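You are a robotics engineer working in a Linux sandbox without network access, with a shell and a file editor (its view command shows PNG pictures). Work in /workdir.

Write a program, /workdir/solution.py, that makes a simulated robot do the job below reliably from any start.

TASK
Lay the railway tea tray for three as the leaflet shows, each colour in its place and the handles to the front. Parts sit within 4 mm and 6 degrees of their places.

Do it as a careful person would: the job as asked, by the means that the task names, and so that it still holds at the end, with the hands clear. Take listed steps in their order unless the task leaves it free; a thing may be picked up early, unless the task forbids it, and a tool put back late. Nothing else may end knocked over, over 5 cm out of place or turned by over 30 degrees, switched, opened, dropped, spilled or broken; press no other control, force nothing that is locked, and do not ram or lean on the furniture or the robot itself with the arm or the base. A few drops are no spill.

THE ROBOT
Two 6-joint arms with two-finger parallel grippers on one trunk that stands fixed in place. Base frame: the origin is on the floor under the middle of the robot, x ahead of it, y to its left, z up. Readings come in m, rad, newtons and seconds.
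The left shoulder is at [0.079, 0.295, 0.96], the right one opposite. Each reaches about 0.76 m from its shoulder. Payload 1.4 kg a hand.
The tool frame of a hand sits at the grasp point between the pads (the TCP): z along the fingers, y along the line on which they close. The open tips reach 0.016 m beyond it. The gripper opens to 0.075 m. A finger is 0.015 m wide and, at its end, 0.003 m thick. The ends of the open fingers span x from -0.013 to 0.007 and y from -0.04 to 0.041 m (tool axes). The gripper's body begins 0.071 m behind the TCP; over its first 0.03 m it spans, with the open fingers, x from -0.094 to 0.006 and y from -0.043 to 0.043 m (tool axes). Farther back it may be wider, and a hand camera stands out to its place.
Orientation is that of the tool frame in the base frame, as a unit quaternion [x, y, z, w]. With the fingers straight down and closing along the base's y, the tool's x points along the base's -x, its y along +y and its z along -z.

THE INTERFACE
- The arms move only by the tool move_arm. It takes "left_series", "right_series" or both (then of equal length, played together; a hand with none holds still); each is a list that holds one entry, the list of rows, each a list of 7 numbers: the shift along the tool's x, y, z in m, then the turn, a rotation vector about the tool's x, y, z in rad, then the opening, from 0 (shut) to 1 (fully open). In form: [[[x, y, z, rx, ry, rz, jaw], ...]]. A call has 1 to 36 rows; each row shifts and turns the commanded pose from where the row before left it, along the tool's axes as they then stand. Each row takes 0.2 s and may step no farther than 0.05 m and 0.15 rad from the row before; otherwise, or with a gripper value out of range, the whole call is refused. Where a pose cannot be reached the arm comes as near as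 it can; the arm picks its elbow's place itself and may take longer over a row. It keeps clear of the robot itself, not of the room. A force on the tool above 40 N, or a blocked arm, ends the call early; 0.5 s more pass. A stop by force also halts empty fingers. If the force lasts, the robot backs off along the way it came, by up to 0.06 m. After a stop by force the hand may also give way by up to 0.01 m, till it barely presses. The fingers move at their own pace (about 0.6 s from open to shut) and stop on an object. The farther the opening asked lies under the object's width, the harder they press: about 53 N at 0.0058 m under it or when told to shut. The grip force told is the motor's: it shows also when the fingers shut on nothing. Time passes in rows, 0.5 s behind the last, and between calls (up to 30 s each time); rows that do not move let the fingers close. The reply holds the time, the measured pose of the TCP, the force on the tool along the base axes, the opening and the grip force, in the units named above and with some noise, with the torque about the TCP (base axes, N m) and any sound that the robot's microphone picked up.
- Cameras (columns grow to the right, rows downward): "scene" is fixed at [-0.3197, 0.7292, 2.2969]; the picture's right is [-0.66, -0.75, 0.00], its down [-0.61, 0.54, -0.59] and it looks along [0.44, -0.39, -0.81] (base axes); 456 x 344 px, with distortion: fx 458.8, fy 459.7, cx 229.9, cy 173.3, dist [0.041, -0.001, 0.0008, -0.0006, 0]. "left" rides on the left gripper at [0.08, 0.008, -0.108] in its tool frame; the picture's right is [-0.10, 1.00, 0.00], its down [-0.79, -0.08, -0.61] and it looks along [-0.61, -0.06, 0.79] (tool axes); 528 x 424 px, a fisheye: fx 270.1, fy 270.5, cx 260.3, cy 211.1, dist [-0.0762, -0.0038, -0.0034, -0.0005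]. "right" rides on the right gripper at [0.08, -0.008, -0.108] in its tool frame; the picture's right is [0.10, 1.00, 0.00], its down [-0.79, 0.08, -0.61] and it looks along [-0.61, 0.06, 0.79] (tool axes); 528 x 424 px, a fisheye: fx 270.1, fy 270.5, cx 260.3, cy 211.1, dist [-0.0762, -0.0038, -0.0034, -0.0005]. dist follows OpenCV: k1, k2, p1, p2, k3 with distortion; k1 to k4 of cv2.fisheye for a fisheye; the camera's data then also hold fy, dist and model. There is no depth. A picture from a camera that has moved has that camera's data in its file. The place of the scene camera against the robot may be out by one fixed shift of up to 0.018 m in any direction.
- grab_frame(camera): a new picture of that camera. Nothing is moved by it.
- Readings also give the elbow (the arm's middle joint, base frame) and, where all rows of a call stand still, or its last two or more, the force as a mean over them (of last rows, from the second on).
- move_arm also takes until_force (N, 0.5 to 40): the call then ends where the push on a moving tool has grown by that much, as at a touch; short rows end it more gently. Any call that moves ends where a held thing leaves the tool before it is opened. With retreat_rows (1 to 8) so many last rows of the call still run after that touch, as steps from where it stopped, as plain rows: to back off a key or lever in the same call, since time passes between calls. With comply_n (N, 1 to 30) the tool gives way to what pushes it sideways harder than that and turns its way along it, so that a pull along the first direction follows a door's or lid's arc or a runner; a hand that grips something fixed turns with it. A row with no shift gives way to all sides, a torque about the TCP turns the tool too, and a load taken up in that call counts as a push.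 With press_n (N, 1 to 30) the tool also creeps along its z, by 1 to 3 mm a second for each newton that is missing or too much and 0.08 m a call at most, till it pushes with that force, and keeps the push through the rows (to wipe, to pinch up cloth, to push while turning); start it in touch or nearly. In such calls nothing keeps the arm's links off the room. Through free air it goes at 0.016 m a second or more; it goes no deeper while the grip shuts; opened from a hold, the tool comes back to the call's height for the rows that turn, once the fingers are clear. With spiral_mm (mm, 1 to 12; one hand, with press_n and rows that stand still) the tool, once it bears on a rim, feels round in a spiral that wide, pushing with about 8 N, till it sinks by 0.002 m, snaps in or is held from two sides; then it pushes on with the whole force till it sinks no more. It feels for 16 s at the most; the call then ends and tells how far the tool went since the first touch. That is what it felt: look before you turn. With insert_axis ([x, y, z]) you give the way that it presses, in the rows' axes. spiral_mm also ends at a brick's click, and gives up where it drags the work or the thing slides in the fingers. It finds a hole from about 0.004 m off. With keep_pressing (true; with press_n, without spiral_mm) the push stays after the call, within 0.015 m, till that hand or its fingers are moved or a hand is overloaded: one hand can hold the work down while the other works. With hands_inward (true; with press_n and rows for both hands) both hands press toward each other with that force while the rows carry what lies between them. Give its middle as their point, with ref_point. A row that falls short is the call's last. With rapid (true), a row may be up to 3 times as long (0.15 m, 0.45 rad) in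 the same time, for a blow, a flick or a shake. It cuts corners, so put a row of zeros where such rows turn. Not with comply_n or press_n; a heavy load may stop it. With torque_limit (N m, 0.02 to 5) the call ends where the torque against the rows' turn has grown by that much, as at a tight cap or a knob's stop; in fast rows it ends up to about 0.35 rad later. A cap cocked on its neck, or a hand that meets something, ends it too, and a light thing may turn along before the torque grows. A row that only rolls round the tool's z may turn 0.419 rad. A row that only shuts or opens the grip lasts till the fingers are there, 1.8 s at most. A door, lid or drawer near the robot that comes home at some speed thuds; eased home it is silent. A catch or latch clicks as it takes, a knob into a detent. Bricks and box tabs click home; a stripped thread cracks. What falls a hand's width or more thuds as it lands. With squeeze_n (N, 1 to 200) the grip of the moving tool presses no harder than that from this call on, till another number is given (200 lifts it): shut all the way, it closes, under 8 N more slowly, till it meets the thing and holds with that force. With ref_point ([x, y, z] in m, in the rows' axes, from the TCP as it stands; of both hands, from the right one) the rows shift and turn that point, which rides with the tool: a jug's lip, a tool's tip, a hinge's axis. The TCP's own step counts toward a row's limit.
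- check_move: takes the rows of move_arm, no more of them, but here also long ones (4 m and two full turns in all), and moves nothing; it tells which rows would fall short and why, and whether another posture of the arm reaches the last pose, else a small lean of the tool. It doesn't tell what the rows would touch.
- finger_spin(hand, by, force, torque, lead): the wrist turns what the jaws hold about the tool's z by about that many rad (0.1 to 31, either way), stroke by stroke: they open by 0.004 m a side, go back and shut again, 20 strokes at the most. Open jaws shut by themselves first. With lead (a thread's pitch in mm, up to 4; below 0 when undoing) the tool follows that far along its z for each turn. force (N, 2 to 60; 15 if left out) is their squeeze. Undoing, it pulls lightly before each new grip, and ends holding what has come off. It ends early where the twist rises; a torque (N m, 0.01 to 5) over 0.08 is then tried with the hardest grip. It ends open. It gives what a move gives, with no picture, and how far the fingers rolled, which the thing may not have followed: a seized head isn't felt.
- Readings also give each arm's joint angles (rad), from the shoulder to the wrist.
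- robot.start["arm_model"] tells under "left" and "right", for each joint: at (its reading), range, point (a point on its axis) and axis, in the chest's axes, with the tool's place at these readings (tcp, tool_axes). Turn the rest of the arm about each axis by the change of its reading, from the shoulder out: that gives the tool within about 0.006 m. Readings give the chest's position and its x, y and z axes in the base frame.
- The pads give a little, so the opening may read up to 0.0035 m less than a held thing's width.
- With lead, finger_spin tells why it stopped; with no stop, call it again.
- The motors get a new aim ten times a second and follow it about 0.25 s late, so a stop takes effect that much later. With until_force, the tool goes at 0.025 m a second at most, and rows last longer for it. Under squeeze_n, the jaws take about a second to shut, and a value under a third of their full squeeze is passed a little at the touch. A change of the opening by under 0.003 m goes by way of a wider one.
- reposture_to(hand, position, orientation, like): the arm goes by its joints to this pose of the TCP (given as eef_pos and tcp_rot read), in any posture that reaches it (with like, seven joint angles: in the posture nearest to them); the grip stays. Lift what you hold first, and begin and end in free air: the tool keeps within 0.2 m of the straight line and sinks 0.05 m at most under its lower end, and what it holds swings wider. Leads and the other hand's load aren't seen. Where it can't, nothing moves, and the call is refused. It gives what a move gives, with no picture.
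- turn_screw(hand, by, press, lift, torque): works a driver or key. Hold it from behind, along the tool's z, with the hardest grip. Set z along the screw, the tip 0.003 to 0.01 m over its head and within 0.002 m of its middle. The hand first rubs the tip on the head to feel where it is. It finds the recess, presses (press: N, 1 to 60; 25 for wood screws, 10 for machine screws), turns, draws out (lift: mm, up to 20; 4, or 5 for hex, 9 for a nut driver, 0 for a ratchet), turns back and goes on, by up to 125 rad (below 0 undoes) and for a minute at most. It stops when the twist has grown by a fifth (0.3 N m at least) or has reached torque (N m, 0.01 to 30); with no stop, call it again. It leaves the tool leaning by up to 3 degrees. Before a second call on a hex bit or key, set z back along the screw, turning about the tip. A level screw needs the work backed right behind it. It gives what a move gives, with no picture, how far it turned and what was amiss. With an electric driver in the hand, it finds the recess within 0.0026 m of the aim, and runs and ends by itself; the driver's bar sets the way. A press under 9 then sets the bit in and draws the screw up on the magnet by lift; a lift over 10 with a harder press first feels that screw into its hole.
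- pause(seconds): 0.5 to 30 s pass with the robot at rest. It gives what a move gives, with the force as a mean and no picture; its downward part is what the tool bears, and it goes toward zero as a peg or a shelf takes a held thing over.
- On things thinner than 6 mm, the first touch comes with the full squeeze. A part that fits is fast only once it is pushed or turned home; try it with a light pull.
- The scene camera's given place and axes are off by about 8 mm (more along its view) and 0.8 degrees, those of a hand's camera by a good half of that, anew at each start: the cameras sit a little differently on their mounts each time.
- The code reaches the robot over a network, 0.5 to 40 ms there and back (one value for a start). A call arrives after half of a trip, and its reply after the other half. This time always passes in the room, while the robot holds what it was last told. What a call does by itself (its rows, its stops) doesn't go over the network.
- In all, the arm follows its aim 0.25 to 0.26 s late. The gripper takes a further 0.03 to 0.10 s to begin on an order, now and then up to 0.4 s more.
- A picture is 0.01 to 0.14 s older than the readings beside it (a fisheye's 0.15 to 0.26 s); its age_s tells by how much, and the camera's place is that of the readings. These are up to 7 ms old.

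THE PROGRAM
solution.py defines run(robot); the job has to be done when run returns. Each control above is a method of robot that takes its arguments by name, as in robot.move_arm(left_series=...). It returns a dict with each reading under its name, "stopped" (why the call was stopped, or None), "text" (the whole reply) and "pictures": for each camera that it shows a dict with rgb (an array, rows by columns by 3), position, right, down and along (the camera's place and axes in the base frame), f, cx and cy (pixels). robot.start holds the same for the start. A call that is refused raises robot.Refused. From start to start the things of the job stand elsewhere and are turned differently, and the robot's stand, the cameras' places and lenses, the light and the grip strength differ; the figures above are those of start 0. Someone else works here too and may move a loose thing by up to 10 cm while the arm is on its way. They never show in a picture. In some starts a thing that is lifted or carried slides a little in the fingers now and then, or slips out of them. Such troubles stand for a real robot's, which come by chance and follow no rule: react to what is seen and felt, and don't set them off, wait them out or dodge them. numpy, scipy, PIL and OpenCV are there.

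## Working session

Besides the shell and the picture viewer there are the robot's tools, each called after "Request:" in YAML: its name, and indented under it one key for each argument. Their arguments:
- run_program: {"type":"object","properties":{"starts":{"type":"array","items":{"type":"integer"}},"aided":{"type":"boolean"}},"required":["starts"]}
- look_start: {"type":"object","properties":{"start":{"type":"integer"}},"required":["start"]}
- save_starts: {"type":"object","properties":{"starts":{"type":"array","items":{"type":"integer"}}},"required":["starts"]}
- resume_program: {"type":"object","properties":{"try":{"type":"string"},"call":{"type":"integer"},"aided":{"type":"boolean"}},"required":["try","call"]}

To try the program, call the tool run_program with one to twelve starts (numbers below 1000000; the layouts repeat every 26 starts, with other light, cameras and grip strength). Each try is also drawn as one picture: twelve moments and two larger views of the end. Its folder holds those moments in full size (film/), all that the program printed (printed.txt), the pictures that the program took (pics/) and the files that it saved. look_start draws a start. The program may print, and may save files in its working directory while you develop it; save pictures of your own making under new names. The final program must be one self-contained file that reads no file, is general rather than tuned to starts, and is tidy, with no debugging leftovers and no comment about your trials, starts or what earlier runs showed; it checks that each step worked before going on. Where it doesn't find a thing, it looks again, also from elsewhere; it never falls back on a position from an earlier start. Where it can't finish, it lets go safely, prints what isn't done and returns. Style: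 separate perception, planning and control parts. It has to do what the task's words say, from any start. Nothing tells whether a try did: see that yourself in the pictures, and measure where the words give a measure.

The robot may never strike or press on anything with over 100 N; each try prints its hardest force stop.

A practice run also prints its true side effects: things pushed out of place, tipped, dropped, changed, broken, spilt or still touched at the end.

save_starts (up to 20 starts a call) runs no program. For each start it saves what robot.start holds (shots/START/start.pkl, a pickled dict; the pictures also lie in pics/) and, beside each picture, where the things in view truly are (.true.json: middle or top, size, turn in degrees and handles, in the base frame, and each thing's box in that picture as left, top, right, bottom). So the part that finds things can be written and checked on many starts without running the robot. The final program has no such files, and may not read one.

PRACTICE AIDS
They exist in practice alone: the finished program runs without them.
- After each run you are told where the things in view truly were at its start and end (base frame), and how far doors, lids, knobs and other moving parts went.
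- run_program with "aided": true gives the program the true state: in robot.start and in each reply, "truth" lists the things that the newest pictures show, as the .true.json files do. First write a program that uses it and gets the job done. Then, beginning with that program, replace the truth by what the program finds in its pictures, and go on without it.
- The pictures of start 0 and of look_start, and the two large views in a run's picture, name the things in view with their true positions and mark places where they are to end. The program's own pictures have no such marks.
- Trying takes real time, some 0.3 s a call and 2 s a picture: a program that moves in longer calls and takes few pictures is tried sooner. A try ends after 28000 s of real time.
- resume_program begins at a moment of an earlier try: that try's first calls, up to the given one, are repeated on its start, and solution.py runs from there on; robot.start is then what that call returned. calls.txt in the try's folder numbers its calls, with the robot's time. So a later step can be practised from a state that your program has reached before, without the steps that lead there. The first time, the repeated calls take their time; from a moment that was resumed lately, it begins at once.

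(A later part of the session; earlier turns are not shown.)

View /workdir/view/m0.png

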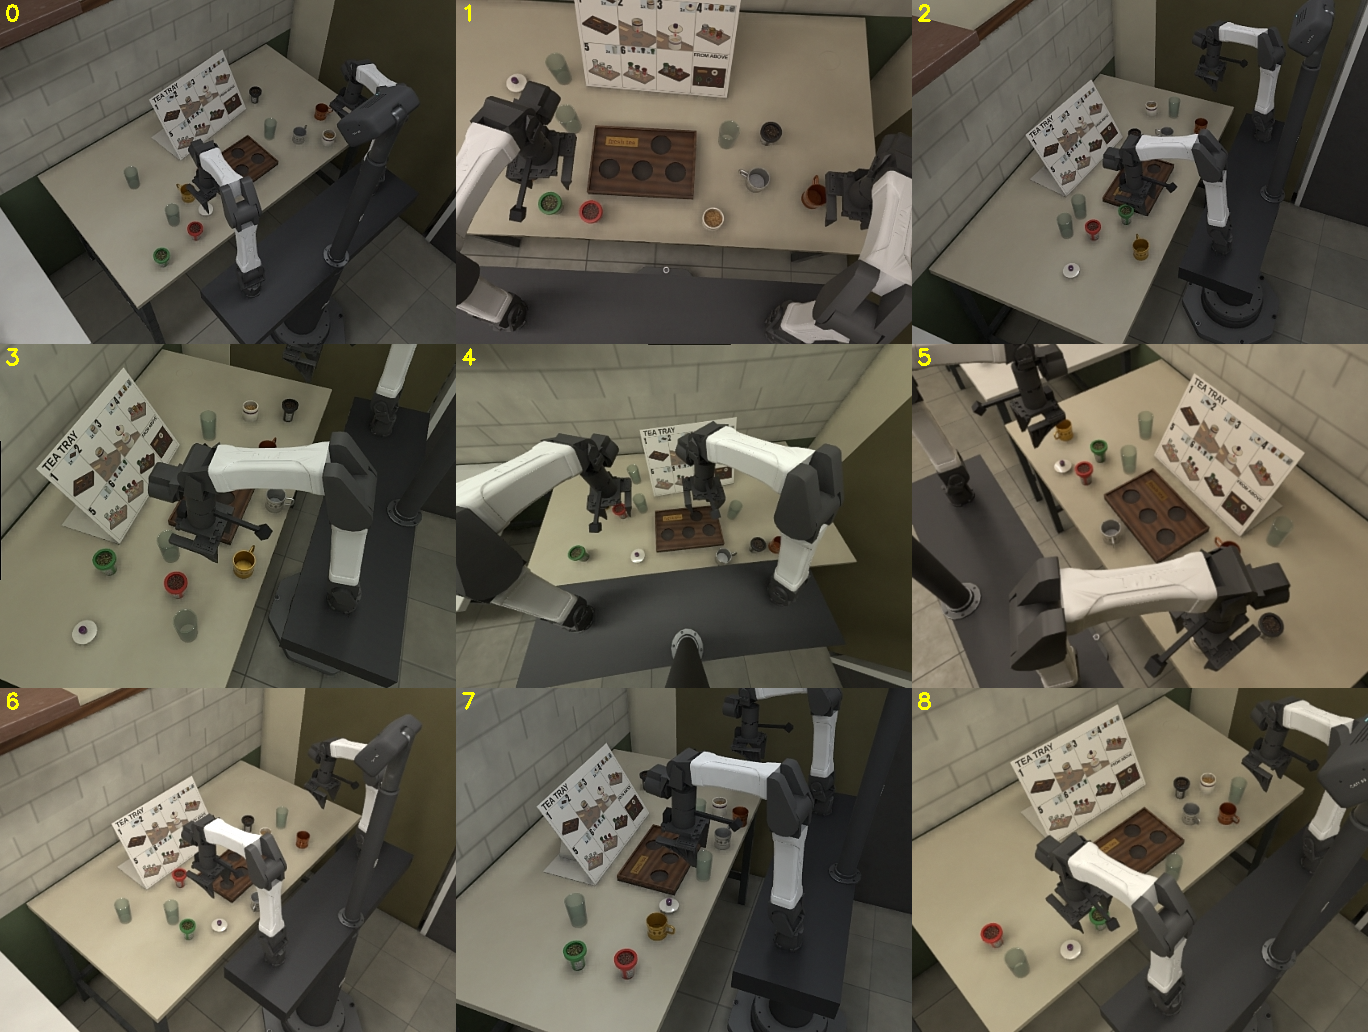

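View /workdir/view/m1.png

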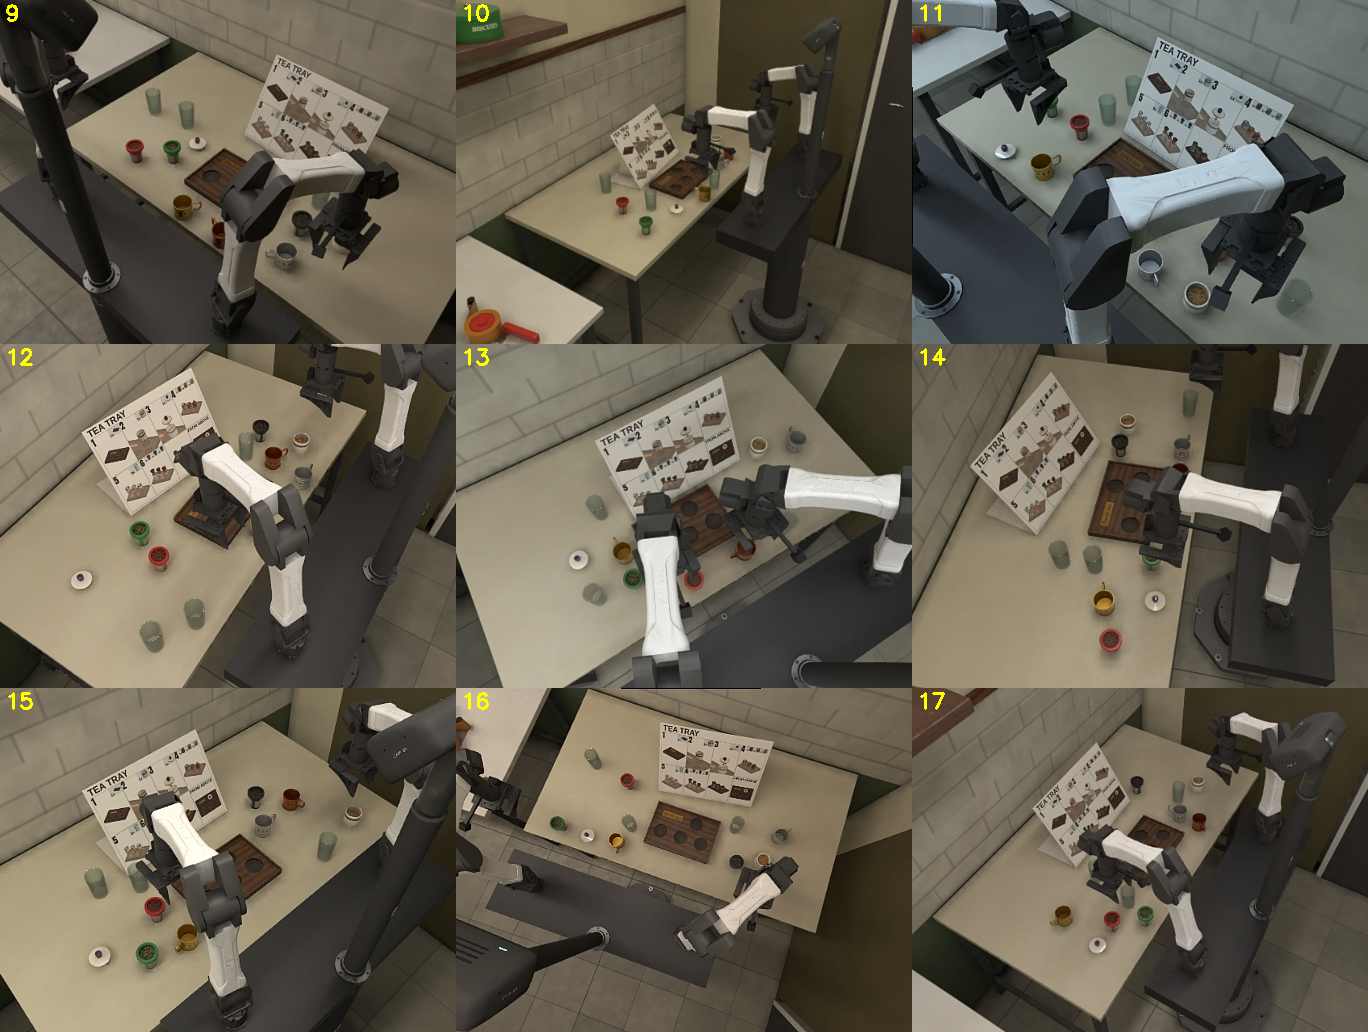

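View /workdir/view/m2.png

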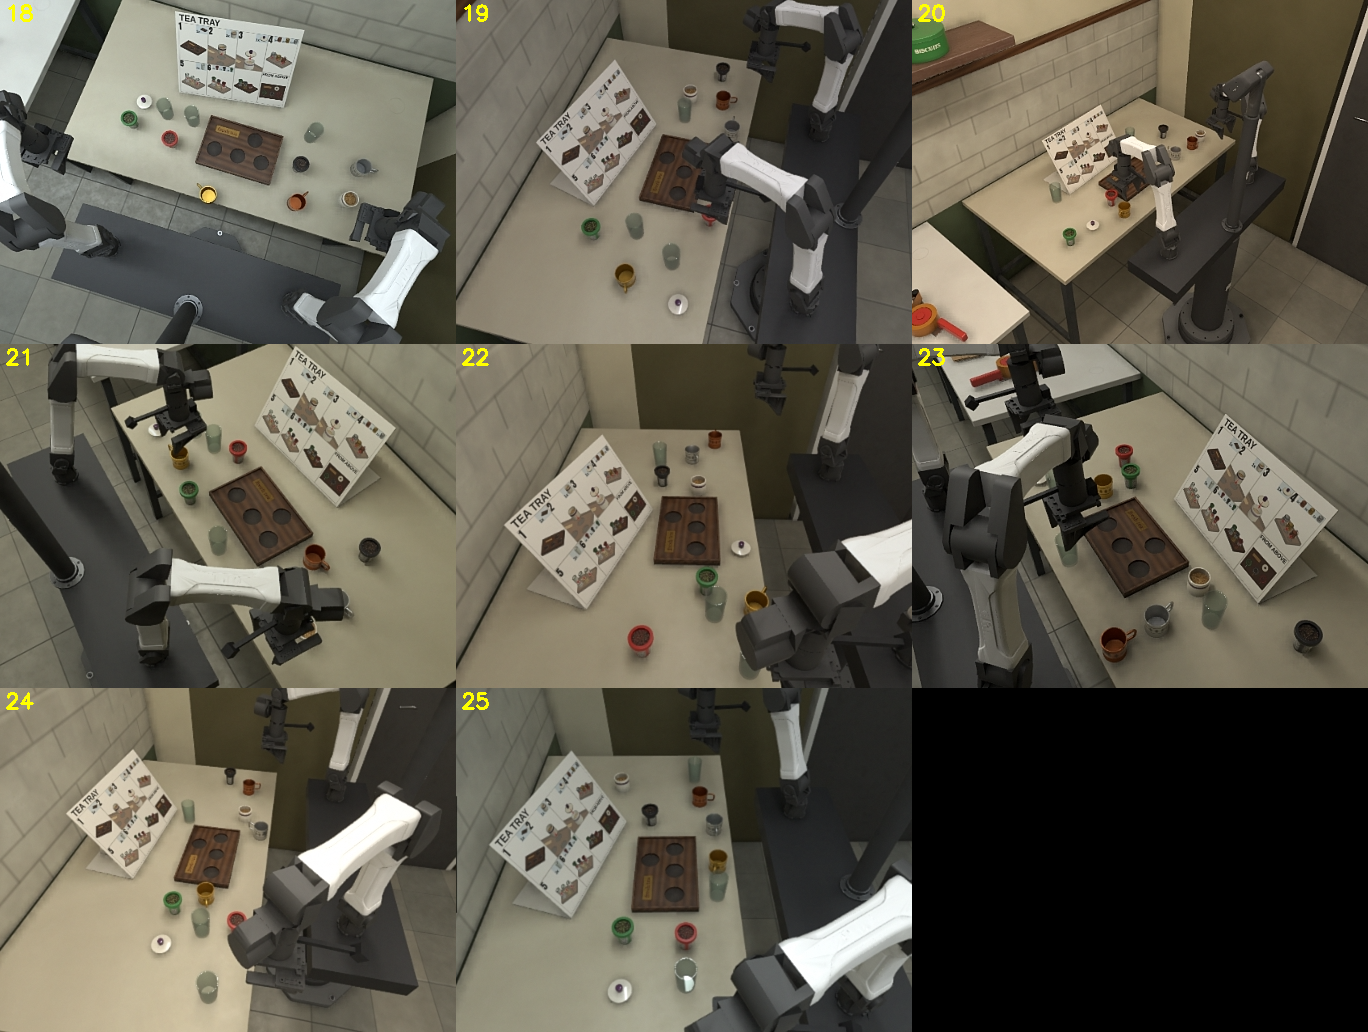

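```bash
cd /workdir; cat > dev/truth.py <<'E'
import json,glob
def truth(s):
    out=[]
    for c in ('scene','left','right'):
        for t in json.load(open(f'/workdir/shots/{s}/pics/000_{c}.true.json'))['things']:
            if not any(o['name']==t['name'] and o['centre']==t['centre'] for o in out): out.append(t)
    return out
if __name__=='__main__':
    for s in range(26):
        T=truth(s)
        print(s,len(T))
        for t in T: print('   ',t['name'],t['centre'],t['size'],t['yaw'],t['foot_top_z'],{k:v for k,v in t.items() if k not in('name','centre','size','yaw','tilt','foot_top_z','box')})
E
python3 dev/truth.py
```

```text
0 12
    silver glass holder [0.466, -0.374, 0.768] [0.059, 0.088, 0.056] 10.0 [0.74, 0.796] {}
    tea glass [0.489, 0.31, 0.786] [0.056, 0.056, 0.092] 151.0 [0.74, 0.832] {}
    green tea infuser [0.374, 0.444, 0.773] [0.058, 0.058, 0.067] 43.0 [0.74, 0.807] {}
    brass glass holder [0.557, 0.201, 0.768] [0.059, 0.088, 0.056] 105.0 [0.74, 0.796] {}
    tea glass [0.737, 0.329, 0.786] [0.056, 0.056, 0.092] -122.0 [0.74, 0.832] {}
    black tea infuser [0.767, -0.377, 0.773] [0.058, 0.058, 0.067] 122.0 [0.74, 0.807] {}
    copper glass holder [0.488, -0.551, 0.768] [0.059, 0.088, 0.056] -34.0 [0.74, 0.796] {}
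    tea glass [0.563, -0.276, 0.786] [0.056, 0.056, 0.092] -136.0 [0.74, 0.832] {}
    red tea infuser [0.381, 0.286, 0.773] [0.058, 0.058, 0.067] 5.0 [0.74, 0.807] {}
    sugar pot [0.371, -0.449, 0.766] [0.056, 0.056, 0.052] -17.0 [0.74, 0.792] {}
    sugar pot lid [0.447, 0.184, 0.756] [0.059, 0.059, 0.033] 64.0 [0.74, 0.773] {}
    well tray [0.52, -0.05, 0.753] [0.29, 0.196, 0.026] -90.0 [0.74, 0.766] {}
1 12
    silver glass holder [0.435, -0.253, 0.768] [0.059, 0.088, 0.056] 157.0 [0.74, 0.796] {}
    tea glass [0.569, 0.261, 0.786] [0.056, 0.056, 0.092] 134.0 [0.74, 0.832] {}
    green tea infuser [0.329, 0.276, 0.773] [0.058, 0.058, 0.067] -32.0 [0.74, 0.807] {}
    brass glass holder [0.424, 0.357, 0.768] [0.059, 0.088, 0.056] 12.0 [0.74, 0.796] {}
    tea glass [0.724, 0.309, 0.786] [0.056, 0.056, 0.092] -142.0 [0.74, 0.832] {}
    black tea infuser [0.56, -0.299, 0.773] [0.058, 0.058, 0.067] 37.0 [0.74, 0.807] {}
    copper glass holder [0.407, -0.422, 0.768] [0.059, 0.088, 0.056] 88.0 [0.74, 0.796] {}
    tea glass [0.548, -0.182, 0.786] [0.056, 0.056, 0.092] -61.0 [0.74, 0.832] {}
    red tea infuser [0.313, 0.168, 0.773] [0.058, 0.058, 0.067] 144.0 [0.74, 0.807] {}
    sugar pot [0.315, -0.149, 0.766] [0.056, 0.056, 0.052] 179.0 [0.74, 0.792] {}
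    sugar pot lid [0.694, 0.442, 0.756] [0.059, 0.059, 0.033] -153.0 [0.74, 0.773] {}
    well tray [0.47, 0.05, 0.753] [0.29, 0.196, 0.026] -90.0 [0.74, 0.766] {}
2 12
    silver glass holder [0.48, -0.247, 0.768] [0.059, 0.088, 0.056] 98.0 [0.74, 0.796] {}
    tea glass [0.616, 0.288, 0.786] [0.056, 0.056, 0.092] -177.0 [0.74, 0.832] {}
    green tea infuser [0.439, 0.247, 0.773] [0.058, 0.058, 0.067] -11.0 [0.74, 0.807] {}
    brass glass holder [0.337, 0.351, 0.768] [0.059, 0.088, 0.056] 39.0 [0.74, 0.796] {}
    tea glass [0.618, 0.389, 0.786] [0.056, 0.056, 0.092] -169.0 [0.74, 0.832] {}
    black tea infuser [0.59, -0.17, 0.773] [0.058, 0.058, 0.067] -66.0 [0.74, 0.807] {}
    copper glass holder [0.349, -0.355, 0.768] [0.059, 0.088, 0.056] 166.0 [0.74, 0.796] {}
    tea glass [0.501, -0.43, 0.786] [0.056, 0.056, 0.092] 113.0 [0.74, 0.832] {}
    red tea infuser [0.519, 0.361, 0.773] [0.058, 0.058, 0.067] -117.0 [0.74, 0.807] {}
    sugar pot [0.607, -0.406, 0.766] [0.056, 0.056, 0.052] -54.0 [0.74, 0.792] {}
    sugar pot lid [0.522, 0.526, 0.756] [0.059, 0.059, 0.033] 101.0 [0.74, 0.773] {}
    well tray [0.47, 0.05, 0.753] [0.29, 0.196, 0.026] -90.0 [0.74, 0.766] {}
3 12
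    silver glass holder [0.281, 0.012, 0.768] [0.059, 0.088, 0.056] -85.0 [0.74, 0.796] {}
    tea glass [0.38, 0.466, 0.786] [0.056, 0.056, 0.092] 69.0 [0.74, 0.832] {}
    green tea infuser [0.652, 0.383, 0.773] [0.058, 0.058, 0.067] 31.0 [0.74, 0.807] {}
    brass glass holder [0.309, 0.238, 0.768] [0.059, 0.088, 0.056] -10.0 [0.74, 0.796] {}
    tea glass [0.515, 0.285, 0.786] [0.056, 0.056, 0.092] -118.0 [0.74, 0.832] {}
    black tea infuser [0.365, -0.382, 0.773] [0.058, 0.058, 0.067] -165.0 [0.74, 0.807] {}
    copper glass holder [0.376, -0.181, 0.768] [0.059, 0.088, 0.056] -13.0 [0.74, 0.796] {}
    tea glass [0.599, -0.194, 0.786] [0.056, 0.056, 0.092] -91.0 [0.74, 0.832] {}
    red tea infuser [0.45, 0.378, 0.773] [0.058, 0.058, 0.067] 97.0 [0.74, 0.807] {}
    sugar pot [0.498, -0.341, 0.766] [0.056, 0.056, 0.052] -103.0 [0.74, 0.792] {}
    sugar pot lid [0.617, 0.554, 0.756] [0.059, 0.059, 0.033] 51.0 [0.74, 0.773] {}
    well tray [0.47, 0.05, 0.753] [0.29, 0.196, 0.026] -90.0 [0.74, 0.766] {}
4 13
    silver glass holder [0.216, -0.188, 0.768] [0.059, 0.088, 0.056] 7.0 [0.74, 0.796] {}
    tea glass [0.498, 0.154, 0.786] [0.056, 0.056, 0.092] 78.0 [0.74, 0.832] {}
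    green tea infuser [0.288, 0.392, 0.773] [0.058, 0.058, 0.067] 135.0 [0.74, 0.807] {}
    brass glass holder [0.553, 0.345, 0.768] [0.059, 0.088, 0.056] 116.0 [0.74, 0.796] {}
    tea glass [0.681, 0.188, 0.786] [0.056, 0.056, 0.092] 92.0 [0.74, 0.832] {}
    black tea infuser [0.242, -0.317, 0.773] [0.058, 0.058, 0.067] 76.0 [0.74, 0.807] {}
    copper glass holder [0.239, -0.424, 0.768] [0.059, 0.088, 0.056] -9.0 [0.74, 0.796] {}
    tea glass [0.414, -0.264, 0.786] [0.056, 0.056, 0.092] 105.0 [0.74, 0.832] {}
    red tea infuser [0.472, 0.246, 0.773] [0.058, 0.058, 0.067] -167.0 [0.74, 0.807] {}
    sugar pot [0.281, -0.529, 0.766] [0.056, 0.056, 0.052] -99.0 [0.74, 0.792] {}
    sugar pot lid [0.266, 0.172, 0.756] [0.059, 0.059, 0.033] -139.0 [0.74, 0.773] {}
    well tray [0.37, -0.05, 0.753] [0.29, 0.196, 0.026] -90.0 [0.74, 0.766] {}
    leaflet [0.679, -0.102, 0.873] [0.42, 0.193, 0.265] -85.0 [0.74, 1.005] {}
5 12
    silver glass holder [0.36, -0.005, 0.768] [0.059, 0.088, 0.056] -23.0 [0.74, 0.796] {}
    tea glass [0.702, 0.306, 0.786] [0.056, 0.056, 0.092] -26.0 [0.74, 0.832] {}
    green tea infuser [0.504, 0.301, 0.773] [0.058, 0.058, 0.067] 128.0 [0.74, 0.807] {}
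    brass glass holder [0.448, 0.469, 0.768] [0.059, 0.088, 0.056] -64.0 [0.74, 0.796] {}
    tea glass [0.561, 0.202, 0.786] [0.056, 0.056, 0.092] -56.0 [0.74, 0.832] {}
    black tea infuser [0.534, -0.456, 0.773] [0.058, 0.058, 0.067] 157.0 [0.74, 0.807] {}
    copper glass holder [0.598, -0.231, 0.768] [0.059, 0.088, 0.056] -179.0 [0.74, 0.796] {}
    tea glass [0.755, -0.279, 0.786] [0.056, 0.056, 0.092] 78.0 [0.74, 0.832] {}
    red tea infuser [0.413, 0.243, 0.773] [0.058, 0.058, 0.067] 102.0 [0.74, 0.807] {}
    sugar pot [0.386, -0.382, 0.766] [0.056, 0.056, 0.052] 173.0 [0.74, 0.792] {}
    sugar pot lid [0.378, 0.34, 0.756] [0.059, 0.059, 0.033] 168.0 [0.74, 0.773] {}
    well tray [0.52, 0.0, 0.753] [0.29, 0.196, 0.026] -90.0 [0.74, 0.766] {}
6 12
    silver glass holder [0.282, 0.105, 0.768] [0.059, 0.088, 0.056] -159.0 [0.74, 0.796] {}
    tea glass [0.632, 0.463, 0.786] [0.056, 0.056, 0.092] 166.0 [0.74, 0.832] {}
    green tea infuser [0.395, 0.365, 0.773] [0.058, 0.058, 0.067] 78.0 [0.74, 0.807] {}
    brass glass holder [0.288, -0.018, 0.768] [0.059, 0.088, 0.056] -118.0 [0.74, 0.796] {}
    tea glass [0.489, 0.352, 0.786] [0.056, 0.056, 0.092] -17.0 [0.74, 0.832] {}
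    black tea infuser [0.597, -0.231, 0.773] [0.058, 0.058, 0.067] -142.0 [0.74, 0.807] {}
    copper glass holder [0.348, -0.3, 0.768] [0.059, 0.088, 0.056] -154.0 [0.74, 0.796] {}
    tea glass [0.499, -0.353, 0.786] [0.056, 0.056, 0.092] -121.0 [0.74, 0.832] {}
    red tea infuser [0.596, 0.204, 0.773] [0.058, 0.058, 0.067] -153.0 [0.74, 0.807] {}
    sugar pot [0.495, -0.228, 0.766] [0.056, 0.056, 0.052] -88.0 [0.74, 0.792] {}
    sugar pot lid [0.337, 0.26, 0.756] [0.059, 0.059, 0.033] -137.0 [0.74, 0.773] {}
    well tray [0.47, 0.0, 0.753] [0.29, 0.196, 0.026] -90.0 [0.74, 0.766] {}
7 12
    silver glass holder [0.354, -0.161, 0.768] [0.059, 0.088, 0.056] -9.0 [0.74, 0.796] {}
    tea glass [0.366, 0.034, 0.786] [0.056, 0.056, 0.092] 64.0 [0.74, 0.832] {}
    green tea infuser [0.567, 0.472, 0.773] [0.058, 0.058, 0.067] -45.0 [0.74, 0.807] {}
    brass glass holder [0.399, 0.301, 0.768] [0.059, 0.088, 0.056] -97.0 [0.74, 0.796] {}
    tea glass [0.642, 0.339, 0.786] [0.056, 0.056, 0.092] -33.0 [0.74, 0.832] {}
    black tea infuser [0.752, -0.397, 0.773] [0.058, 0.058, 0.067] -166.0 [0.74, 0.807] {}
    copper glass holder [0.332, -0.279, 0.768] [0.059, 0.088, 0.056] -169.0 [0.74, 0.796] {}
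    tea glass [0.478, -0.241, 0.786] [0.056, 0.056, 0.092] 61.0 [0.74, 0.832] {}
    red tea infuser [0.433, 0.451, 0.773] [0.058, 0.058, 0.067] 145.0 [0.74, 0.807] {}
    sugar pot [0.426, -0.336, 0.766] [0.056, 0.056, 0.052] -56.0 [0.74, 0.792] {}
    sugar pot lid [0.42, 0.195, 0.756] [0.059, 0.059, 0.033] -6.0 [0.74, 0.773] {}
    well tray [0.52, 0.0, 0.753] [0.29, 0.196, 0.026] -90.0 [0.74, 0.766] {}
8 11
    silver glass holder [0.47, -0.234, 0.768] [0.059, 0.088, 0.056] -104.0 [0.74, 0.796] {}
    tea glass [0.358, -0.023, 0.786] [0.056, 0.056, 0.092] -18.0 [0.74, 0.832] {}
    green tea infuser [0.381, 0.256, 0.773] [0.058, 0.058, 0.067] -117.0 [0.74, 0.807] {}
    brass glass holder [0.494, 0.249, 0.768] [0.059, 0.088, 0.056] -11.0 [0.74, 0.796] {}
    tea glass [0.423, 0.507, 0.786] [0.056, 0.056, 0.092] -95.0 [0.74, 0.832] {}
    black tea infuser [0.585, -0.293, 0.773] [0.058, 0.058, 0.067] 28.0 [0.74, 0.807] {}
    copper glass holder [0.386, -0.33, 0.768] [0.059, 0.088, 0.056] -95.0 [0.74, 0.796] {}
    tea glass [0.437, -0.422, 0.786] [0.056, 0.056, 0.092] -148.0 [0.74, 0.832] {}
    red tea infuser [0.54, 0.511, 0.773] [0.058, 0.058, 0.067] 173.0 [0.74, 0.807] {}
    sugar pot [0.544, -0.39, 0.766] [0.056, 0.056, 0.052] -124.0 [0.74, 0.792] {}
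    sugar pot lid [0.375, 0.371, 0.756] [0.059, 0.059, 0.033] 88.0 [0.74, 0.773] {}
9 11
    silver glass holder [0.334, -0.26, 0.768] [0.059, 0.088, 0.056] -141.0 [0.74, 0.796] {}
    tea glass [0.569, 0.489, 0.786] [0.056, 0.056, 0.092] -51.0 [0.74, 0.832] {}
    green tea infuser [0.428, 0.251, 0.773] [0.058, 0.058, 0.067] 116.0 [0.74, 0.807] {}
    brass glass holder [0.294, 0.051, 0.768] [0.059, 0.088, 0.056] 42.0 [0.74, 0.796] {}
    tea glass [0.591, 0.342, 0.786] [0.056, 0.056, 0.092] 44.0 [0.74, 0.832] {}
    black tea infuser [0.455, -0.245, 0.773] [0.058, 0.058, 0.067] -130.0 [0.74, 0.807] {}
    copper glass holder [0.288, -0.08, 0.768] [0.059, 0.088, 0.056] 162.0 [0.74, 0.796] {}
    tea glass [0.582, -0.23, 0.786] [0.056, 0.056, 0.092] -21.0 [0.74, 0.832] {}
    red tea infuser [0.35, 0.346, 0.773] [0.058, 0.058, 0.067] 120.0 [0.74, 0.807] {}
    sugar pot [0.492, -0.364, 0.766] [0.056, 0.056, 0.052] 170.0 [0.74, 0.792] {}
    sugar pot lid [0.536, 0.24, 0.756] [0.059, 0.059, 0.033] -105.0 [0.74, 0.773] {}
10 11
    silver glass holder [0.462, -0.162, 0.768] [0.059, 0.088, 0.056] -63.0 [0.74, 0.796] {}
    tea glass [0.821, 0.33, 0.786] [0.056, 0.056, 0.092] -129.0 [0.74, 0.832] {}
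    green tea infuser [0.469, 0.48, 0.773] [0.058, 0.058, 0.067] -60.0 [0.74, 0.807] {}
    brass glass holder [0.403, 0.133, 0.768] [0.059, 0.088, 0.056] 101.0 [0.74, 0.796] {}
    tea glass [0.556, 0.328, 0.786] [0.056, 0.056, 0.092] -80.0 [0.74, 0.832] {}
    black tea infuser [0.58, -0.186, 0.773] [0.058, 0.058, 0.067] -1.0 [0.74, 0.807] {}
    copper glass holder [0.492, -0.273, 0.768] [0.059, 0.088, 0.056] 95.0 [0.74, 0.796] {}
    tea glass [0.4, 0.021, 0.786] [0.056, 0.056, 0.092] 86.0 [0.74, 0.832] {}
    red tea infuser [0.645, 0.421, 0.773] [0.058, 0.058, 0.067] 2.0 [0.74, 0.807] {}
    sugar pot [0.613, -0.373, 0.766] [0.056, 0.056, 0.052] 104.0 [0.74, 0.792] {}
    sugar pot lid [0.448, 0.28, 0.756] [0.059, 0.059, 0.033] -58.0 [0.74, 0.773] {}
11 12
    silver glass holder [0.299, -0.259, 0.768] [0.059, 0.088, 0.056] -30.0 [0.74, 0.796] {}
    tea glass [0.61, 0.187, 0.786] [0.056, 0.056, 0.092] -32.0 [0.74, 0.832] {}
    green tea infuser [0.511, 0.35, 0.773] [0.058, 0.058, 0.067] 160.0 [0.74, 0.807] {}
    brass glass holder [0.347, 0.169, 0.768] [0.059, 0.088, 0.056] 71.0 [0.74, 0.796] {}
    tea glass [0.731, 0.189, 0.786] [0.056, 0.056, 0.092] 120.0 [0.74, 0.832] {}
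    black tea infuser [0.597, -0.443, 0.773] [0.058, 0.058, 0.067] 29.0 [0.74, 0.807] {}
    copper glass holder [0.44, -0.343, 0.768] [0.059, 0.088, 0.056] -61.0 [0.74, 0.796] {}
    tea glass [0.446, -0.531, 0.786] [0.056, 0.056, 0.092] 63.0 [0.74, 0.832] {}
    red tea infuser [0.506, 0.203, 0.773] [0.058, 0.058, 0.067] 64.0 [0.74, 0.807] {}
    sugar pot [0.317, -0.373, 0.766] [0.056, 0.056, 0.052] 80.0 [0.74, 0.792] {}
    sugar pot lid [0.308, 0.32, 0.756] [0.059, 0.059, 0.033] 66.0 [0.74, 0.773] {}
    well tray [0.47, -0.05, 0.753] [0.29, 0.196, 0.026] -90.0 [0.74, 0.766] {}
12 12
    silver glass holder [0.294, -0.27, 0.768] [0.059, 0.088, 0.056] -6.0 [0.74, 0.796] {}
    tea glass [0.317, 0.335, 0.786] [0.056, 0.056, 0.092] -42.0 [0.74, 0.832] {}
    green tea infuser [0.606, 0.204, 0.773] [0.058, 0.058, 0.067] 172.0 [0.74, 0.807] {}
    brass glass holder [0.304, -0.013, 0.768] [0.059, 0.088, 0.056] -87.0 [0.74, 0.796] {}
    tea glass [0.375, 0.442, 0.786] [0.056, 0.056, 0.092] 47.0 [0.74, 0.832] {}
    black tea infuser [0.52, -0.367, 0.773] [0.058, 0.058, 0.067] 85.0 [0.74, 0.807] {}
    copper glass holder [0.414, -0.295, 0.768] [0.059, 0.088, 0.056] -33.0 [0.74, 0.796] {}
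    tea glass [0.519, -0.266, 0.786] [0.056, 0.056, 0.092] -132.0 [0.74, 0.832] {}
    red tea infuser [0.503, 0.246, 0.773] [0.058, 0.058, 0.067] 35.0 [0.74, 0.807] {}
    sugar pot [0.374, -0.397, 0.766] [0.056, 0.056, 0.052] 172.0 [0.74, 0.792] {}
    sugar pot lid [0.668, 0.404, 0.756] [0.059, 0.059, 0.033] -112.0 [0.74, 0.773] {}
    well tray [0.47, -0.05, 0.753] [0.29, 0.196, 0.026] -90.0 [0.74, 0.766] {}
13 13
    silver glass holder [0.558, -0.445, 0.768] [0.059, 0.088, 0.056] 77.0 [0.74, 0.796] {}
    tea glass [0.416, 0.382, 0.786] [0.056, 0.056, 0.092] -100.0 [0.74, 0.832] {}
    green tea infuser [0.399, 0.268, 0.773] [0.058, 0.058, 0.067] -71.0 [0.74, 0.807] {}
    brass glass holder [0.508, 0.258, 0.768] [0.059, 0.088, 0.056] 93.0 [0.74, 0.796] {}
    tea glass [0.663, 0.261, 0.786] [0.056, 0.056, 0.092] -104.0 [0.74, 0.832] {}
    black tea infuser [0.412, -0.177, 0.773] [0.058, 0.058, 0.067] -27.0 [0.74, 0.807] {}
    copper glass holder [0.31, -0.056, 0.768] [0.059, 0.088, 0.056] 180.0 [0.74, 0.796] {}
    tea glass [0.308, -0.219, 0.786] [0.056, 0.056, 0.092] -112.0 [0.74, 0.832] {}
    red tea infuser [0.305, 0.117, 0.773] [0.058, 0.058, 0.067] 72.0 [0.74, 0.807] {}
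    sugar pot [0.593, -0.317, 0.766] [0.056, 0.056, 0.052] -20.0 [0.74, 0.792] {}
    sugar pot lid [0.554, 0.388, 0.756] [0.059, 0.059, 0.033] 64.0 [0.74, 0.773] {}
    well tray [0.47, 0.05, 0.753] [0.29, 0.196, 0.026] -90.0 [0.74, 0.766] {}
    leaflet [0.686, -0.035, 0.873] [0.42, 0.193, 0.265] -88.0 [0.74, 1.005] {}
14 12
    silver glass holder [0.373, -0.298, 0.768] [0.059, 0.088, 0.056] -21.0 [0.74, 0.796] {}
    tea glass [0.57, 0.199, 0.786] [0.056, 0.056, 0.092] -17.0 [0.74, 0.832] {}
    green tea infuser [0.404, 0.16, 0.773] [0.058, 0.058, 0.067] -136.0 [0.74, 0.807] {}
    brass glass holder [0.516, 0.3, 0.768] [0.059, 0.088, 0.056] 15.0 [0.74, 0.796] {}
    tea glass [0.671, 0.2, 0.786] [0.056, 0.056, 0.092] -39.0 [0.74, 0.832] {}
    black tea infuser [0.589, -0.253, 0.773] [0.058, 0.058, 0.067] 107.0 [0.74, 0.807] {}
    copper glass holder [0.367, -0.158, 0.768] [0.059, 0.088, 0.056] -166.0 [0.74, 0.796] {}
    tea glass [0.379, -0.488, 0.786] [0.056, 0.056, 0.092] 88.0 [0.74, 0.832] {}
    red tea infuser [0.466, 0.422, 0.773] [0.058, 0.058, 0.067] 17.0 [0.74, 0.807] {}
    sugar pot [0.586, -0.365, 0.766] [0.056, 0.056, 0.052] 42.0 [0.74, 0.792] {}
    sugar pot lid [0.374, 0.274, 0.756] [0.059, 0.059, 0.033] -135.0 [0.74, 0.773] {}
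    well tray [0.52, -0.05, 0.753] [0.29, 0.196, 0.026] -90.0 [0.74, 0.766] {}
15 12
    silver glass holder [0.486, -0.236, 0.768] [0.059, 0.088, 0.056] -2.0 [0.74, 0.796] {}
    tea glass [0.64, 0.322, 0.786] [0.056, 0.056, 0.092] 107.0 [0.74, 0.832] {}
    green tea infuser [0.348, 0.345, 0.773] [0.058, 0.058, 0.067] -97.0 [0.74, 0.807] {}
    brass glass holder [0.323, 0.241, 0.768] [0.059, 0.088, 0.056] -163.0 [0.74, 0.796] {}
    tea glass [0.574, 0.218, 0.786] [0.056, 0.056, 0.092] -88.0 [0.74, 0.832] {}
    black tea infuser [0.595, -0.29, 0.773] [0.058, 0.058, 0.067] 160.0 [0.74, 0.807] {}
    copper glass holder [0.497, -0.384, 0.768] [0.059, 0.088, 0.056] -83.0 [0.74, 0.796] {}
    tea glass [0.278, -0.296, 0.786] [0.056, 0.056, 0.092] -59.0 [0.74, 0.832] {}
    red tea infuser [0.453, 0.244, 0.773] [0.058, 0.058, 0.067] 58.0 [0.74, 0.807] {}
    sugar pot [0.316, -0.481, 0.766] [0.056, 0.056, 0.052] -143.0 [0.74, 0.792] {}
    sugar pot lid [0.452, 0.438, 0.756] [0.059, 0.059, 0.033] 101.0 [0.74, 0.773] {}
    well tray [0.42, 0.0, 0.753] [0.29, 0.196, 0.026] -90.0 [0.74, 0.766] {}
16 12
    silver glass holder [0.597, -0.56, 0.768] [0.059, 0.088, 0.056] 52.0 [0.74, 0.796] {}
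    tea glass [0.421, 0.069, 0.786] [0.056, 0.056, 0.092] 176.0 [0.74, 0.832] {}
    green tea infuser [0.32, 0.351, 0.773] [0.058, 0.058, 0.067] -155.0 [0.74, 0.807] {}
    brass glass holder [0.323, 0.094, 0.768] [0.059, 0.088, 0.056] -65.0 [0.74, 0.796] {}
    tea glass [0.642, 0.324, 0.786] [0.056, 0.056, 0.092] 84.0 [0.74, 0.832] {}
    black tea infuser [0.412, -0.406, 0.773] [0.058, 0.058, 0.067] 4.0 [0.74, 0.807] {}
    copper glass holder [0.361, -0.562, 0.768] [0.059, 0.088, 0.056] -20.0 [0.74, 0.796] {}
    tea glass [0.565, -0.36, 0.786] [0.056, 0.056, 0.092] 169.0 [0.74, 0.832] {}
    red tea infuser [0.597, 0.147, 0.773] [0.058, 0.058, 0.067] -1.0 [0.74, 0.807] {}
    sugar pot [0.46, -0.511, 0.766] [0.056, 0.056, 0.052] -177.0 [0.74, 0.792] {}
    sugar pot lid [0.32, 0.234, 0.756] [0.059, 0.059, 0.033] 31.0 [0.74, 0.773] {}
    well tray [0.47, -0.15, 0.753] [0.29, 0.196, 0.026] -90.0 [0.74, 0.766] {}
17 12
    silver glass holder [0.451, -0.323, 0.768] [0.059, 0.088, 0.056] 91.0 [0.74, 0.796] {}
    tea glass [0.563, 0.118, 0.786] [0.056, 0.056, 0.092] 174.0 [0.74, 0.832] {}
    green tea infuser [0.304, 0.187, 0.773] [0.058, 0.058, 0.067] -179.0 [0.74, 0.807] {}
    brass glass holder [0.566, 0.342, 0.768] [0.059, 0.088, 0.056] 162.0 [0.74, 0.796] {}
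    tea glass [0.399, 0.153, 0.786] [0.056, 0.056, 0.092] -41.0 [0.74, 0.832] {}
    black tea infuser [0.677, -0.372, 0.773] [0.058, 0.058, 0.067] 11.0 [0.74, 0.807] {}
    copper glass holder [0.333, -0.312, 0.768] [0.059, 0.088, 0.056] -126.0 [0.74, 0.796] {}
    tea glass [0.494, -0.416, 0.786] [0.056, 0.056, 0.092] 52.0 [0.74, 0.832] {}
    red tea infuser [0.393, 0.265, 0.773] [0.058, 0.058, 0.067] -7.0 [0.74, 0.807] {}
    sugar pot [0.453, -0.525, 0.766] [0.056, 0.056, 0.052] -109.0 [0.74, 0.792] {}
    sugar pot lid [0.399, 0.355, 0.756] [0.059, 0.059, 0.033] 89.0 [0.74, 0.773] {}
    well tray [0.47, -0.1, 0.753] [0.29, 0.196, 0.026] -90.0 [0.74, 0.766] {}
18 11
    silver glass holder [0.581, -0.463, 0.768] [0.059, 0.088, 0.056] 0.0 [0.74, 0.796] {}
    tea glass [0.58, 0.204, 0.786] [0.056, 0.056, 0.092] -172.0 [0.74, 0.832] {}
    green tea infuser [0.499, 0.421, 0.773] [0.058, 0.058, 0.067] 36.0 [0.74, 0.807] {}
    brass glass holder [0.324, 0.072, 0.768] [0.059, 0.088, 0.056] 152.0 [0.74, 0.796] {}
    tea glass [0.577, 0.31, 0.786] [0.056, 0.056, 0.092] 97.0 [0.74, 0.832] {}
    black tea infuser [0.52, -0.229, 0.773] [0.058, 0.058, 0.067] 68.0 [0.74, 0.807] {}
    copper glass holder [0.398, -0.26, 0.768] [0.059, 0.088, 0.056] 60.0 [0.74, 0.796] {}
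    tea glass [0.652, -0.245, 0.786] [0.056, 0.056, 0.092] 162.0 [0.74, 0.832] {}
    red tea infuser [0.471, 0.254, 0.773] [0.058, 0.058, 0.067] 146.0 [0.74, 0.807] {}
    sugar pot [0.453, -0.431, 0.766] [0.056, 0.056, 0.052] 63.0 [0.74, 0.792] {}
    sugar pot lid [0.597, 0.412, 0.756] [0.059, 0.059, 0.033] -64.0 [0.74, 0.773] {}
19 12
    silver glass holder [0.365, -0.338, 0.768] [0.059, 0.088, 0.056] 2.0 [0.74, 0.796] {}
    tea glass [0.587, 0.165, 0.786] [0.056, 0.056, 0.092] -84.0 [0.74, 0.832] {}
    green tea infuser [0.721, 0.205, 0.773] [0.058, 0.058, 0.067] -164.0 [0.74, 0.807] {}
    brass glass holder [0.563, 0.333, 0.768] [0.059, 0.088, 0.056] -158.0 [0.74, 0.796] {}
    tea glass [0.447, 0.236, 0.786] [0.056, 0.056, 0.092] -68.0 [0.74, 0.832] {}
    black tea infuser [0.462, -0.62, 0.773] [0.058, 0.058, 0.067] -141.0 [0.74, 0.807] {}
    copper glass holder [0.414, -0.471, 0.768] [0.059, 0.088, 0.056] -84.0 [0.74, 0.796] {}
    tea glass [0.56, -0.361, 0.786] [0.056, 0.056, 0.092] 76.0 [0.74, 0.832] {}
    red tea infuser [0.363, 0.063, 0.773] [0.058, 0.058, 0.067] -118.0 [0.74, 0.807] {}
    sugar pot [0.566, -0.474, 0.766] [0.056, 0.056, 0.052] 131.0 [0.74, 0.792] {}
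    sugar pot lid [0.394, 0.357, 0.756] [0.059, 0.059, 0.033] 129.0 [0.74, 0.773] {}
    well tray [0.52, -0.1, 0.753] [0.29, 0.196, 0.026] -90.0 [0.74, 0.766] {}
20 12
    silver glass holder [0.529, -0.348, 0.768] [0.059, 0.088, 0.056] 87.0 [0.74, 0.796] {}
    tea glass [0.397, -0.056, 0.786] [0.056, 0.056, 0.092] -128.0 [0.74, 0.832] {}
    green tea infuser [0.485, 0.453, 0.773] [0.058, 0.058, 0.067] -37.0 [0.74, 0.807] {}
    brass glass holder [0.423, 0.177, 0.768] [0.059, 0.088, 0.056] -160.0 [0.74, 0.796] {}
    tea glass [0.745, 0.305, 0.786] [0.056, 0.056, 0.092] -43.0 [0.74, 0.832] {}
    black tea infuser [0.688, -0.459, 0.773] [0.058, 0.058, 0.067] 149.0 [0.74, 0.807] {}
    copper glass holder [0.488, -0.478, 0.768] [0.059, 0.088, 0.056] -112.0 [0.74, 0.796] {}
    tea glass [0.792, -0.287, 0.786] [0.056, 0.056, 0.092] -46.0 [0.74, 0.832] {}
    red tea infuser [0.522, 0.151, 0.773] [0.058, 0.058, 0.067] -161.0 [0.74, 0.807] {}
    sugar pot [0.51, -0.575, 0.766] [0.056, 0.056, 0.052] 171.0 [0.74, 0.792] {}
    sugar pot lid [0.483, 0.318, 0.756] [0.059, 0.059, 0.033] 84.0 [0.74, 0.773] {}
    well tray [0.57, -0.05, 0.753] [0.29, 0.196, 0.026] -90.0 [0.74, 0.766] {}
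21 12
    silver glass holder [0.546, -0.417, 0.768] [0.059, 0.088, 0.056] 11.0 [0.74, 0.796] {}
    tea glass [0.531, 0.254, 0.786] [0.056, 0.056, 0.092] -72.0 [0.74, 0.832] {}
    green tea infuser [0.362, 0.109, 0.773] [0.058, 0.058, 0.067] 150.0 [0.74, 0.807] {}
    brass glass holder [0.401, 0.271, 0.768] [0.059, 0.088, 0.056] -165.0 [0.74, 0.796] {}
    tea glass [0.504, 0.344, 0.786] [0.056, 0.056, 0.092] -114.0 [0.74, 0.832] {}
    black tea infuser [0.71, -0.327, 0.773] [0.058, 0.058, 0.067] 106.0 [0.74, 0.807] {}
    copper glass holder [0.573, -0.276, 0.768] [0.059, 0.088, 0.056] 11.0 [0.74, 0.796] {}
    tea glass [0.355, -0.087, 0.786] [0.056, 0.056, 0.092] -158.0 [0.74, 0.832] {}
    red tea infuser [0.575, 0.172, 0.773] [0.058, 0.058, 0.067] -94.0 [0.74, 0.807] {}
    sugar pot [0.426, -0.425, 0.766] [0.056, 0.056, 0.052] -137.0 [0.74, 0.792] {}
    sugar pot lid [0.396, 0.423, 0.756] [0.059, 0.059, 0.033] -49.0 [0.74, 0.773] {}
    well tray [0.52, -0.05, 0.753] [0.29, 0.196, 0.026] -90.0 [0.74, 0.766] {}
22 11
    silver glass holder [0.51, -0.542, 0.768] [0.059, 0.088, 0.056] -157.0 [0.74, 0.796] {}
    tea glass [0.444, 0.158, 0.786] [0.056, 0.056, 0.092] -2.0 [0.74, 0.832] {}
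    green tea infuser [0.464, 0.081, 0.773] [0.058, 0.058, 0.067] -93.0 [0.74, 0.807] {}
    brass glass holder [0.331, 0.132, 0.768] [0.059, 0.088, 0.056] -34.0 [0.74, 0.796] {}
    tea glass [0.369, 0.294, 0.786] [0.056, 0.056, 0.092] -120.0 [0.74, 0.832] {}
    black tea infuser [0.623, -0.394, 0.773] [0.058, 0.058, 0.067] -97.0 [0.74, 0.807] {}
    copper glass holder [0.419, -0.688, 0.768] [0.059, 0.088, 0.056] -4.0 [0.74, 0.796] {}
    tea glass [0.642, -0.519, 0.786] [0.056, 0.056, 0.092] 78.0 [0.74, 0.832] {}
    red tea infuser [0.618, 0.257, 0.773] [0.058, 0.058, 0.067] -90.0 [0.74, 0.807] {}
    sugar pot [0.49, -0.357, 0.766] [0.056, 0.056, 0.052] 89.0 [0.74, 0.792] {}
    sugar pot lid [0.356, -0.071, 0.756] [0.059, 0.059, 0.033] 111.0 [0.74, 0.773] {}
23 12
    silver glass holder [0.414, -0.249, 0.768] [0.059, 0.088, 0.056] 104.0 [0.74, 0.796] {}
    tea glass [0.301, 0.038, 0.786] [0.056, 0.056, 0.092] -22.0 [0.74, 0.832] {}
    green tea infuser [0.594, 0.22, 0.773] [0.058, 0.058, 0.067] 14.0 [0.74, 0.807] {}
    brass glass holder [0.489, 0.231, 0.768] [0.059, 0.088, 0.056] -88.0 [0.74, 0.796] {}
    tea glass [0.374, 0.292, 0.786] [0.056, 0.056, 0.092] -82.0 [0.74, 0.832] {}
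    black tea infuser [0.664, -0.46, 0.773] [0.058, 0.058, 0.067] 161.0 [0.74, 0.807] {}
    copper glass holder [0.301, -0.256, 0.768] [0.059, 0.088, 0.056] 87.0 [0.74, 0.796] {}
    tea glass [0.523, -0.305, 0.786] [0.056, 0.056, 0.092] 139.0 [0.74, 0.832] {}
    red tea infuser [0.624, 0.318, 0.773] [0.058, 0.058, 0.067] -123.0 [0.74, 0.807] {}
    sugar pot [0.551, -0.211, 0.766] [0.056, 0.056, 0.052] 95.0 [0.74, 0.792] {}
    sugar pot lid [0.35, 0.394, 0.756] [0.059, 0.059, 0.033] 176.0 [0.74, 0.773] {}
    well tray [0.47, 0.0, 0.753] [0.29, 0.196, 0.026] -90.0 [0.74, 0.766] {}
24 11
    silver glass holder [0.353, -0.154, 0.768] [0.059, 0.088, 0.056] 70.0 [0.74, 0.796] {}
    tea glass [0.413, 0.501, 0.786] [0.056, 0.056, 0.092] 23.0 [0.74, 0.832] {}
    green tea infuser [0.58, 0.261, 0.773] [0.058, 0.058, 0.067] -73.0 [0.74, 0.807] {}
    brass glass holder [0.485, 0.212, 0.768] [0.059, 0.088, 0.056] -164.0 [0.74, 0.796] {}
    tea glass [0.474, 0.322, 0.786] [0.056, 0.056, 0.092] -58.0 [0.74, 0.832] {}
    black tea infuser [0.528, -0.521, 0.773] [0.058, 0.058, 0.067] 180.0 [0.74, 0.807] {}
    copper glass holder [0.412, -0.455, 0.768] [0.059, 0.088, 0.056] -85.0 [0.74, 0.796] {}
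    tea glass [0.653, -0.196, 0.786] [0.056, 0.056, 0.092] -104.0 [0.74, 0.832] {}
    red tea infuser [0.369, 0.301, 0.773] [0.058, 0.058, 0.067] 100.0 [0.74, 0.807] {}
    sugar pot [0.418, -0.251, 0.766] [0.056, 0.056, 0.052] -155.0 [0.74, 0.792] {}
    sugar pot lid [0.583, 0.387, 0.756] [0.059, 0.059, 0.033] -161.0 [0.74, 0.773] {}
25 11
    silver glass holder [0.307, -0.33, 0.768] [0.059, 0.088, 0.056] -174.0 [0.74, 0.796] {}
    tea glass [0.315, -0.062, 0.786] [0.056, 0.056, 0.092] 5.0 [0.74, 0.832] {}
    green tea infuser [0.579, 0.079, 0.773] [0.058, 0.058, 0.067] -89.0 [0.74, 0.807] {}
    brass glass holder [0.311, -0.161, 0.768] [0.059, 0.088, 0.056] 164.0 [0.74, 0.796] {}
    tea glass [0.414, 0.211, 0.786] [0.056, 0.056, 0.092] -120.0 [0.74, 0.832] {}
    black tea infuser [0.529, -0.386, 0.773] [0.058, 0.058, 0.067] 118.0 [0.74, 0.807] {}
    copper glass holder [0.338, -0.49, 0.768] [0.059, 0.088, 0.056] -108.0 [0.74, 0.796] {}
    tea glass [0.366, -0.634, 0.786] [0.056, 0.056, 0.092] -5.0 [0.74, 0.832] {}
    red tea infuser [0.412, 0.099, 0.773] [0.058, 0.058, 0.067] 141.0 [0.74, 0.807] {}
    sugar pot [0.649, -0.588, 0.766] [0.056, 0.056, 0.052] -168.0 [0.74, 0.792] {}
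    sugar pot lid [0.577, 0.228, 0.756] [0.059, 0.059, 0.033] -69.0 [0.74, 0.773] {}
```

```bash
cd /workdir; cat > dev/kin0.py <<'E'
import pickle,numpy as np
from scipy.spatial.transform import Rotation as Rot
np.set_printoptions(precision=4,suppress=True,linewidth=150)
def zero(m):
    P=np.array(m['point']);A=np.array(m['axis']);q=np.array(m['at']);t=np.array(m['tcp']);R=np.array(m['tool_axes']).T
    goal=np.array([0,0,0,np.pi/2,0,np.pi/2,0])
    for i in range(7):
        if i==2: continue
        r=Rot.from_rotvec(A[i]/np.linalg.norm(A[i])*(goal[i]-q[i])).as_matrix()
        for j in range(i+1,7):
            P[j]=P[i]+r@(P[j]-P[i]);A[j]=r@A[j]
        t=P[i]+r@(t-P[i]);R=r@R
    return P,A,t,R
for s in (0,1,9):
    d=pickle.load(open(f'shots/{s}/start.pkl','rb'))
    for h in('left','right'):
        P,A,t,R=zero(d['arm_model'][h]); print(s,h);print(np.hstack([P,A]));print(t);print(R)
E
python3 dev/kin0.py
```

```text
0 left
[[ 0.06    0.3    -0.0409  0.      0.     -1.    ]
 [ 0.08    0.3    -0.     -0.      1.      0.    ]
 [ 0.08    0.3    -0.      0.      0.      0.    ]
 [ 0.08    0.2999  0.264  -0.      1.      0.    ]
 [ 0.325   0.3     0.324  -0.      1.      0.    ]
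 [ 0.399   0.3     0.3635 -0.     -0.      1.    ]
 [ 0.4343  0.3     0.324  -1.     -0.0001  0.    ]]
[0.5653 0.3    0.28  ]
[[-0.     -0.0001  1.    ]
 [-0.      1.      0.0001]
 [-1.     -0.     -0.    ]]
0 right
[[ 0.06   -0.3    -0.0409  0.      0.      1.    ]
 [ 0.08   -0.3     0.      0.      1.      0.    ]
 [ 0.08   -0.3     0.      0.      0.      0.    ]
 [ 0.08   -0.3     0.264   0.      1.     -0.    ]
 [ 0.325  -0.3     0.3239  0.      1.     -0.    ]
 [ 0.3989 -0.3     0.3635  0.     -0.     -1.    ]
 [ 0.4343 -0.3     0.324   1.      0.0001  0.    ]]
[ 0.5652 -0.3     0.28  ]
[[ 0.     -0.      1.    ]
 [ 0.0001  1.      0.0001]
 [-1.      0.0001  0.    ]]
1 left
[[ 0.06    0.3    -0.0409  0.      0.     -1.    ]
 [ 0.08    0.3     0.      0.0001  1.      0.    ]
 [ 0.08    0.3     0.      0.      0.      0.    ]
 [ 0.08    0.2999  0.264   0.0001  1.      0.    ]
 [ 0.325   0.2999  0.324   0.0001  1.      0.    ]
 [ 0.3989  0.2999  0.3635 -0.      0.      1.    ]
 [ 0.4343  0.3     0.324  -1.      0.0001 -0.    ]]
[0.5652 0.3    0.28  ]
[[ 0.      0.0001  1.    ]
 [ 0.0001  1.     -0.0001]
 [-1.      0.      0.    ]]
1 right
[[ 0.06   -0.3    -0.0409  0.      0.      1.    ]
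 [ 0.08   -0.3     0.      0.      1.      0.    ]
 [ 0.08   -0.3     0.      0.      0.      0.    ]
 [ 0.08   -0.3     0.264   0.      1.      0.    ]
 [ 0.325  -0.2999  0.324   0.      1.      0.    ]
 [ 0.399  -0.3     0.3635  0.     -0.     -1.    ]
 [ 0.4343 -0.3     0.324   1.      0.      0.0001]]
[ 0.5653 -0.3     0.28  ]
[[ 0.     -0.0001  1.    ]
 [-0.0001  1.      0.    ]
 [-1.     -0.      0.0001]]
9 left
[[ 0.06    0.3    -0.0409  0.      0.     -1.    ]
 [ 0.0799  0.3     0.      0.0001  1.      0.    ]
 [ 0.0799  0.3     0.      0.      0.      0.    ]
 [ 0.08    0.2999  0.264   0.0001  1.      0.    ]
 [ 0.325   0.2999  0.324   0.0001  1.      0.    ]
 [ 0.399   0.3     0.3635 -0.0001  0.0001  1.    ]
 [ 0.4343  0.2999  0.324  -1.      0.0002 -0.0001]]
[0.5653 0.2999 0.28  ]
[[ 0.      0.0002  1.    ]
 [-0.0002  1.     -0.0002]
 [-1.     -0.0001  0.0001]]
9 right
[[ 0.06   -0.3    -0.0409  0.      0.      1.    ]
 [ 0.08   -0.3     0.     -0.      1.      0.    ]
 [ 0.08   -0.3     0.      0.      0.      0.    ]
 [ 0.08   -0.3     0.264  -0.      1.     -0.    ]
 [ 0.325  -0.3     0.324  -0.      1.      0.    ]
 [ 0.399  -0.3     0.3635 -0.     -0.     -1.    ]
 [ 0.4343 -0.3     0.324   1.     -0.     -0.    ]]
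[ 0.5653 -0.3001  0.28  ]
[[ 0.     -0.      1.    ]
 [ 0.0001  1.     -0.    ]
 [-1.      0.0001 -0.    ]]
```

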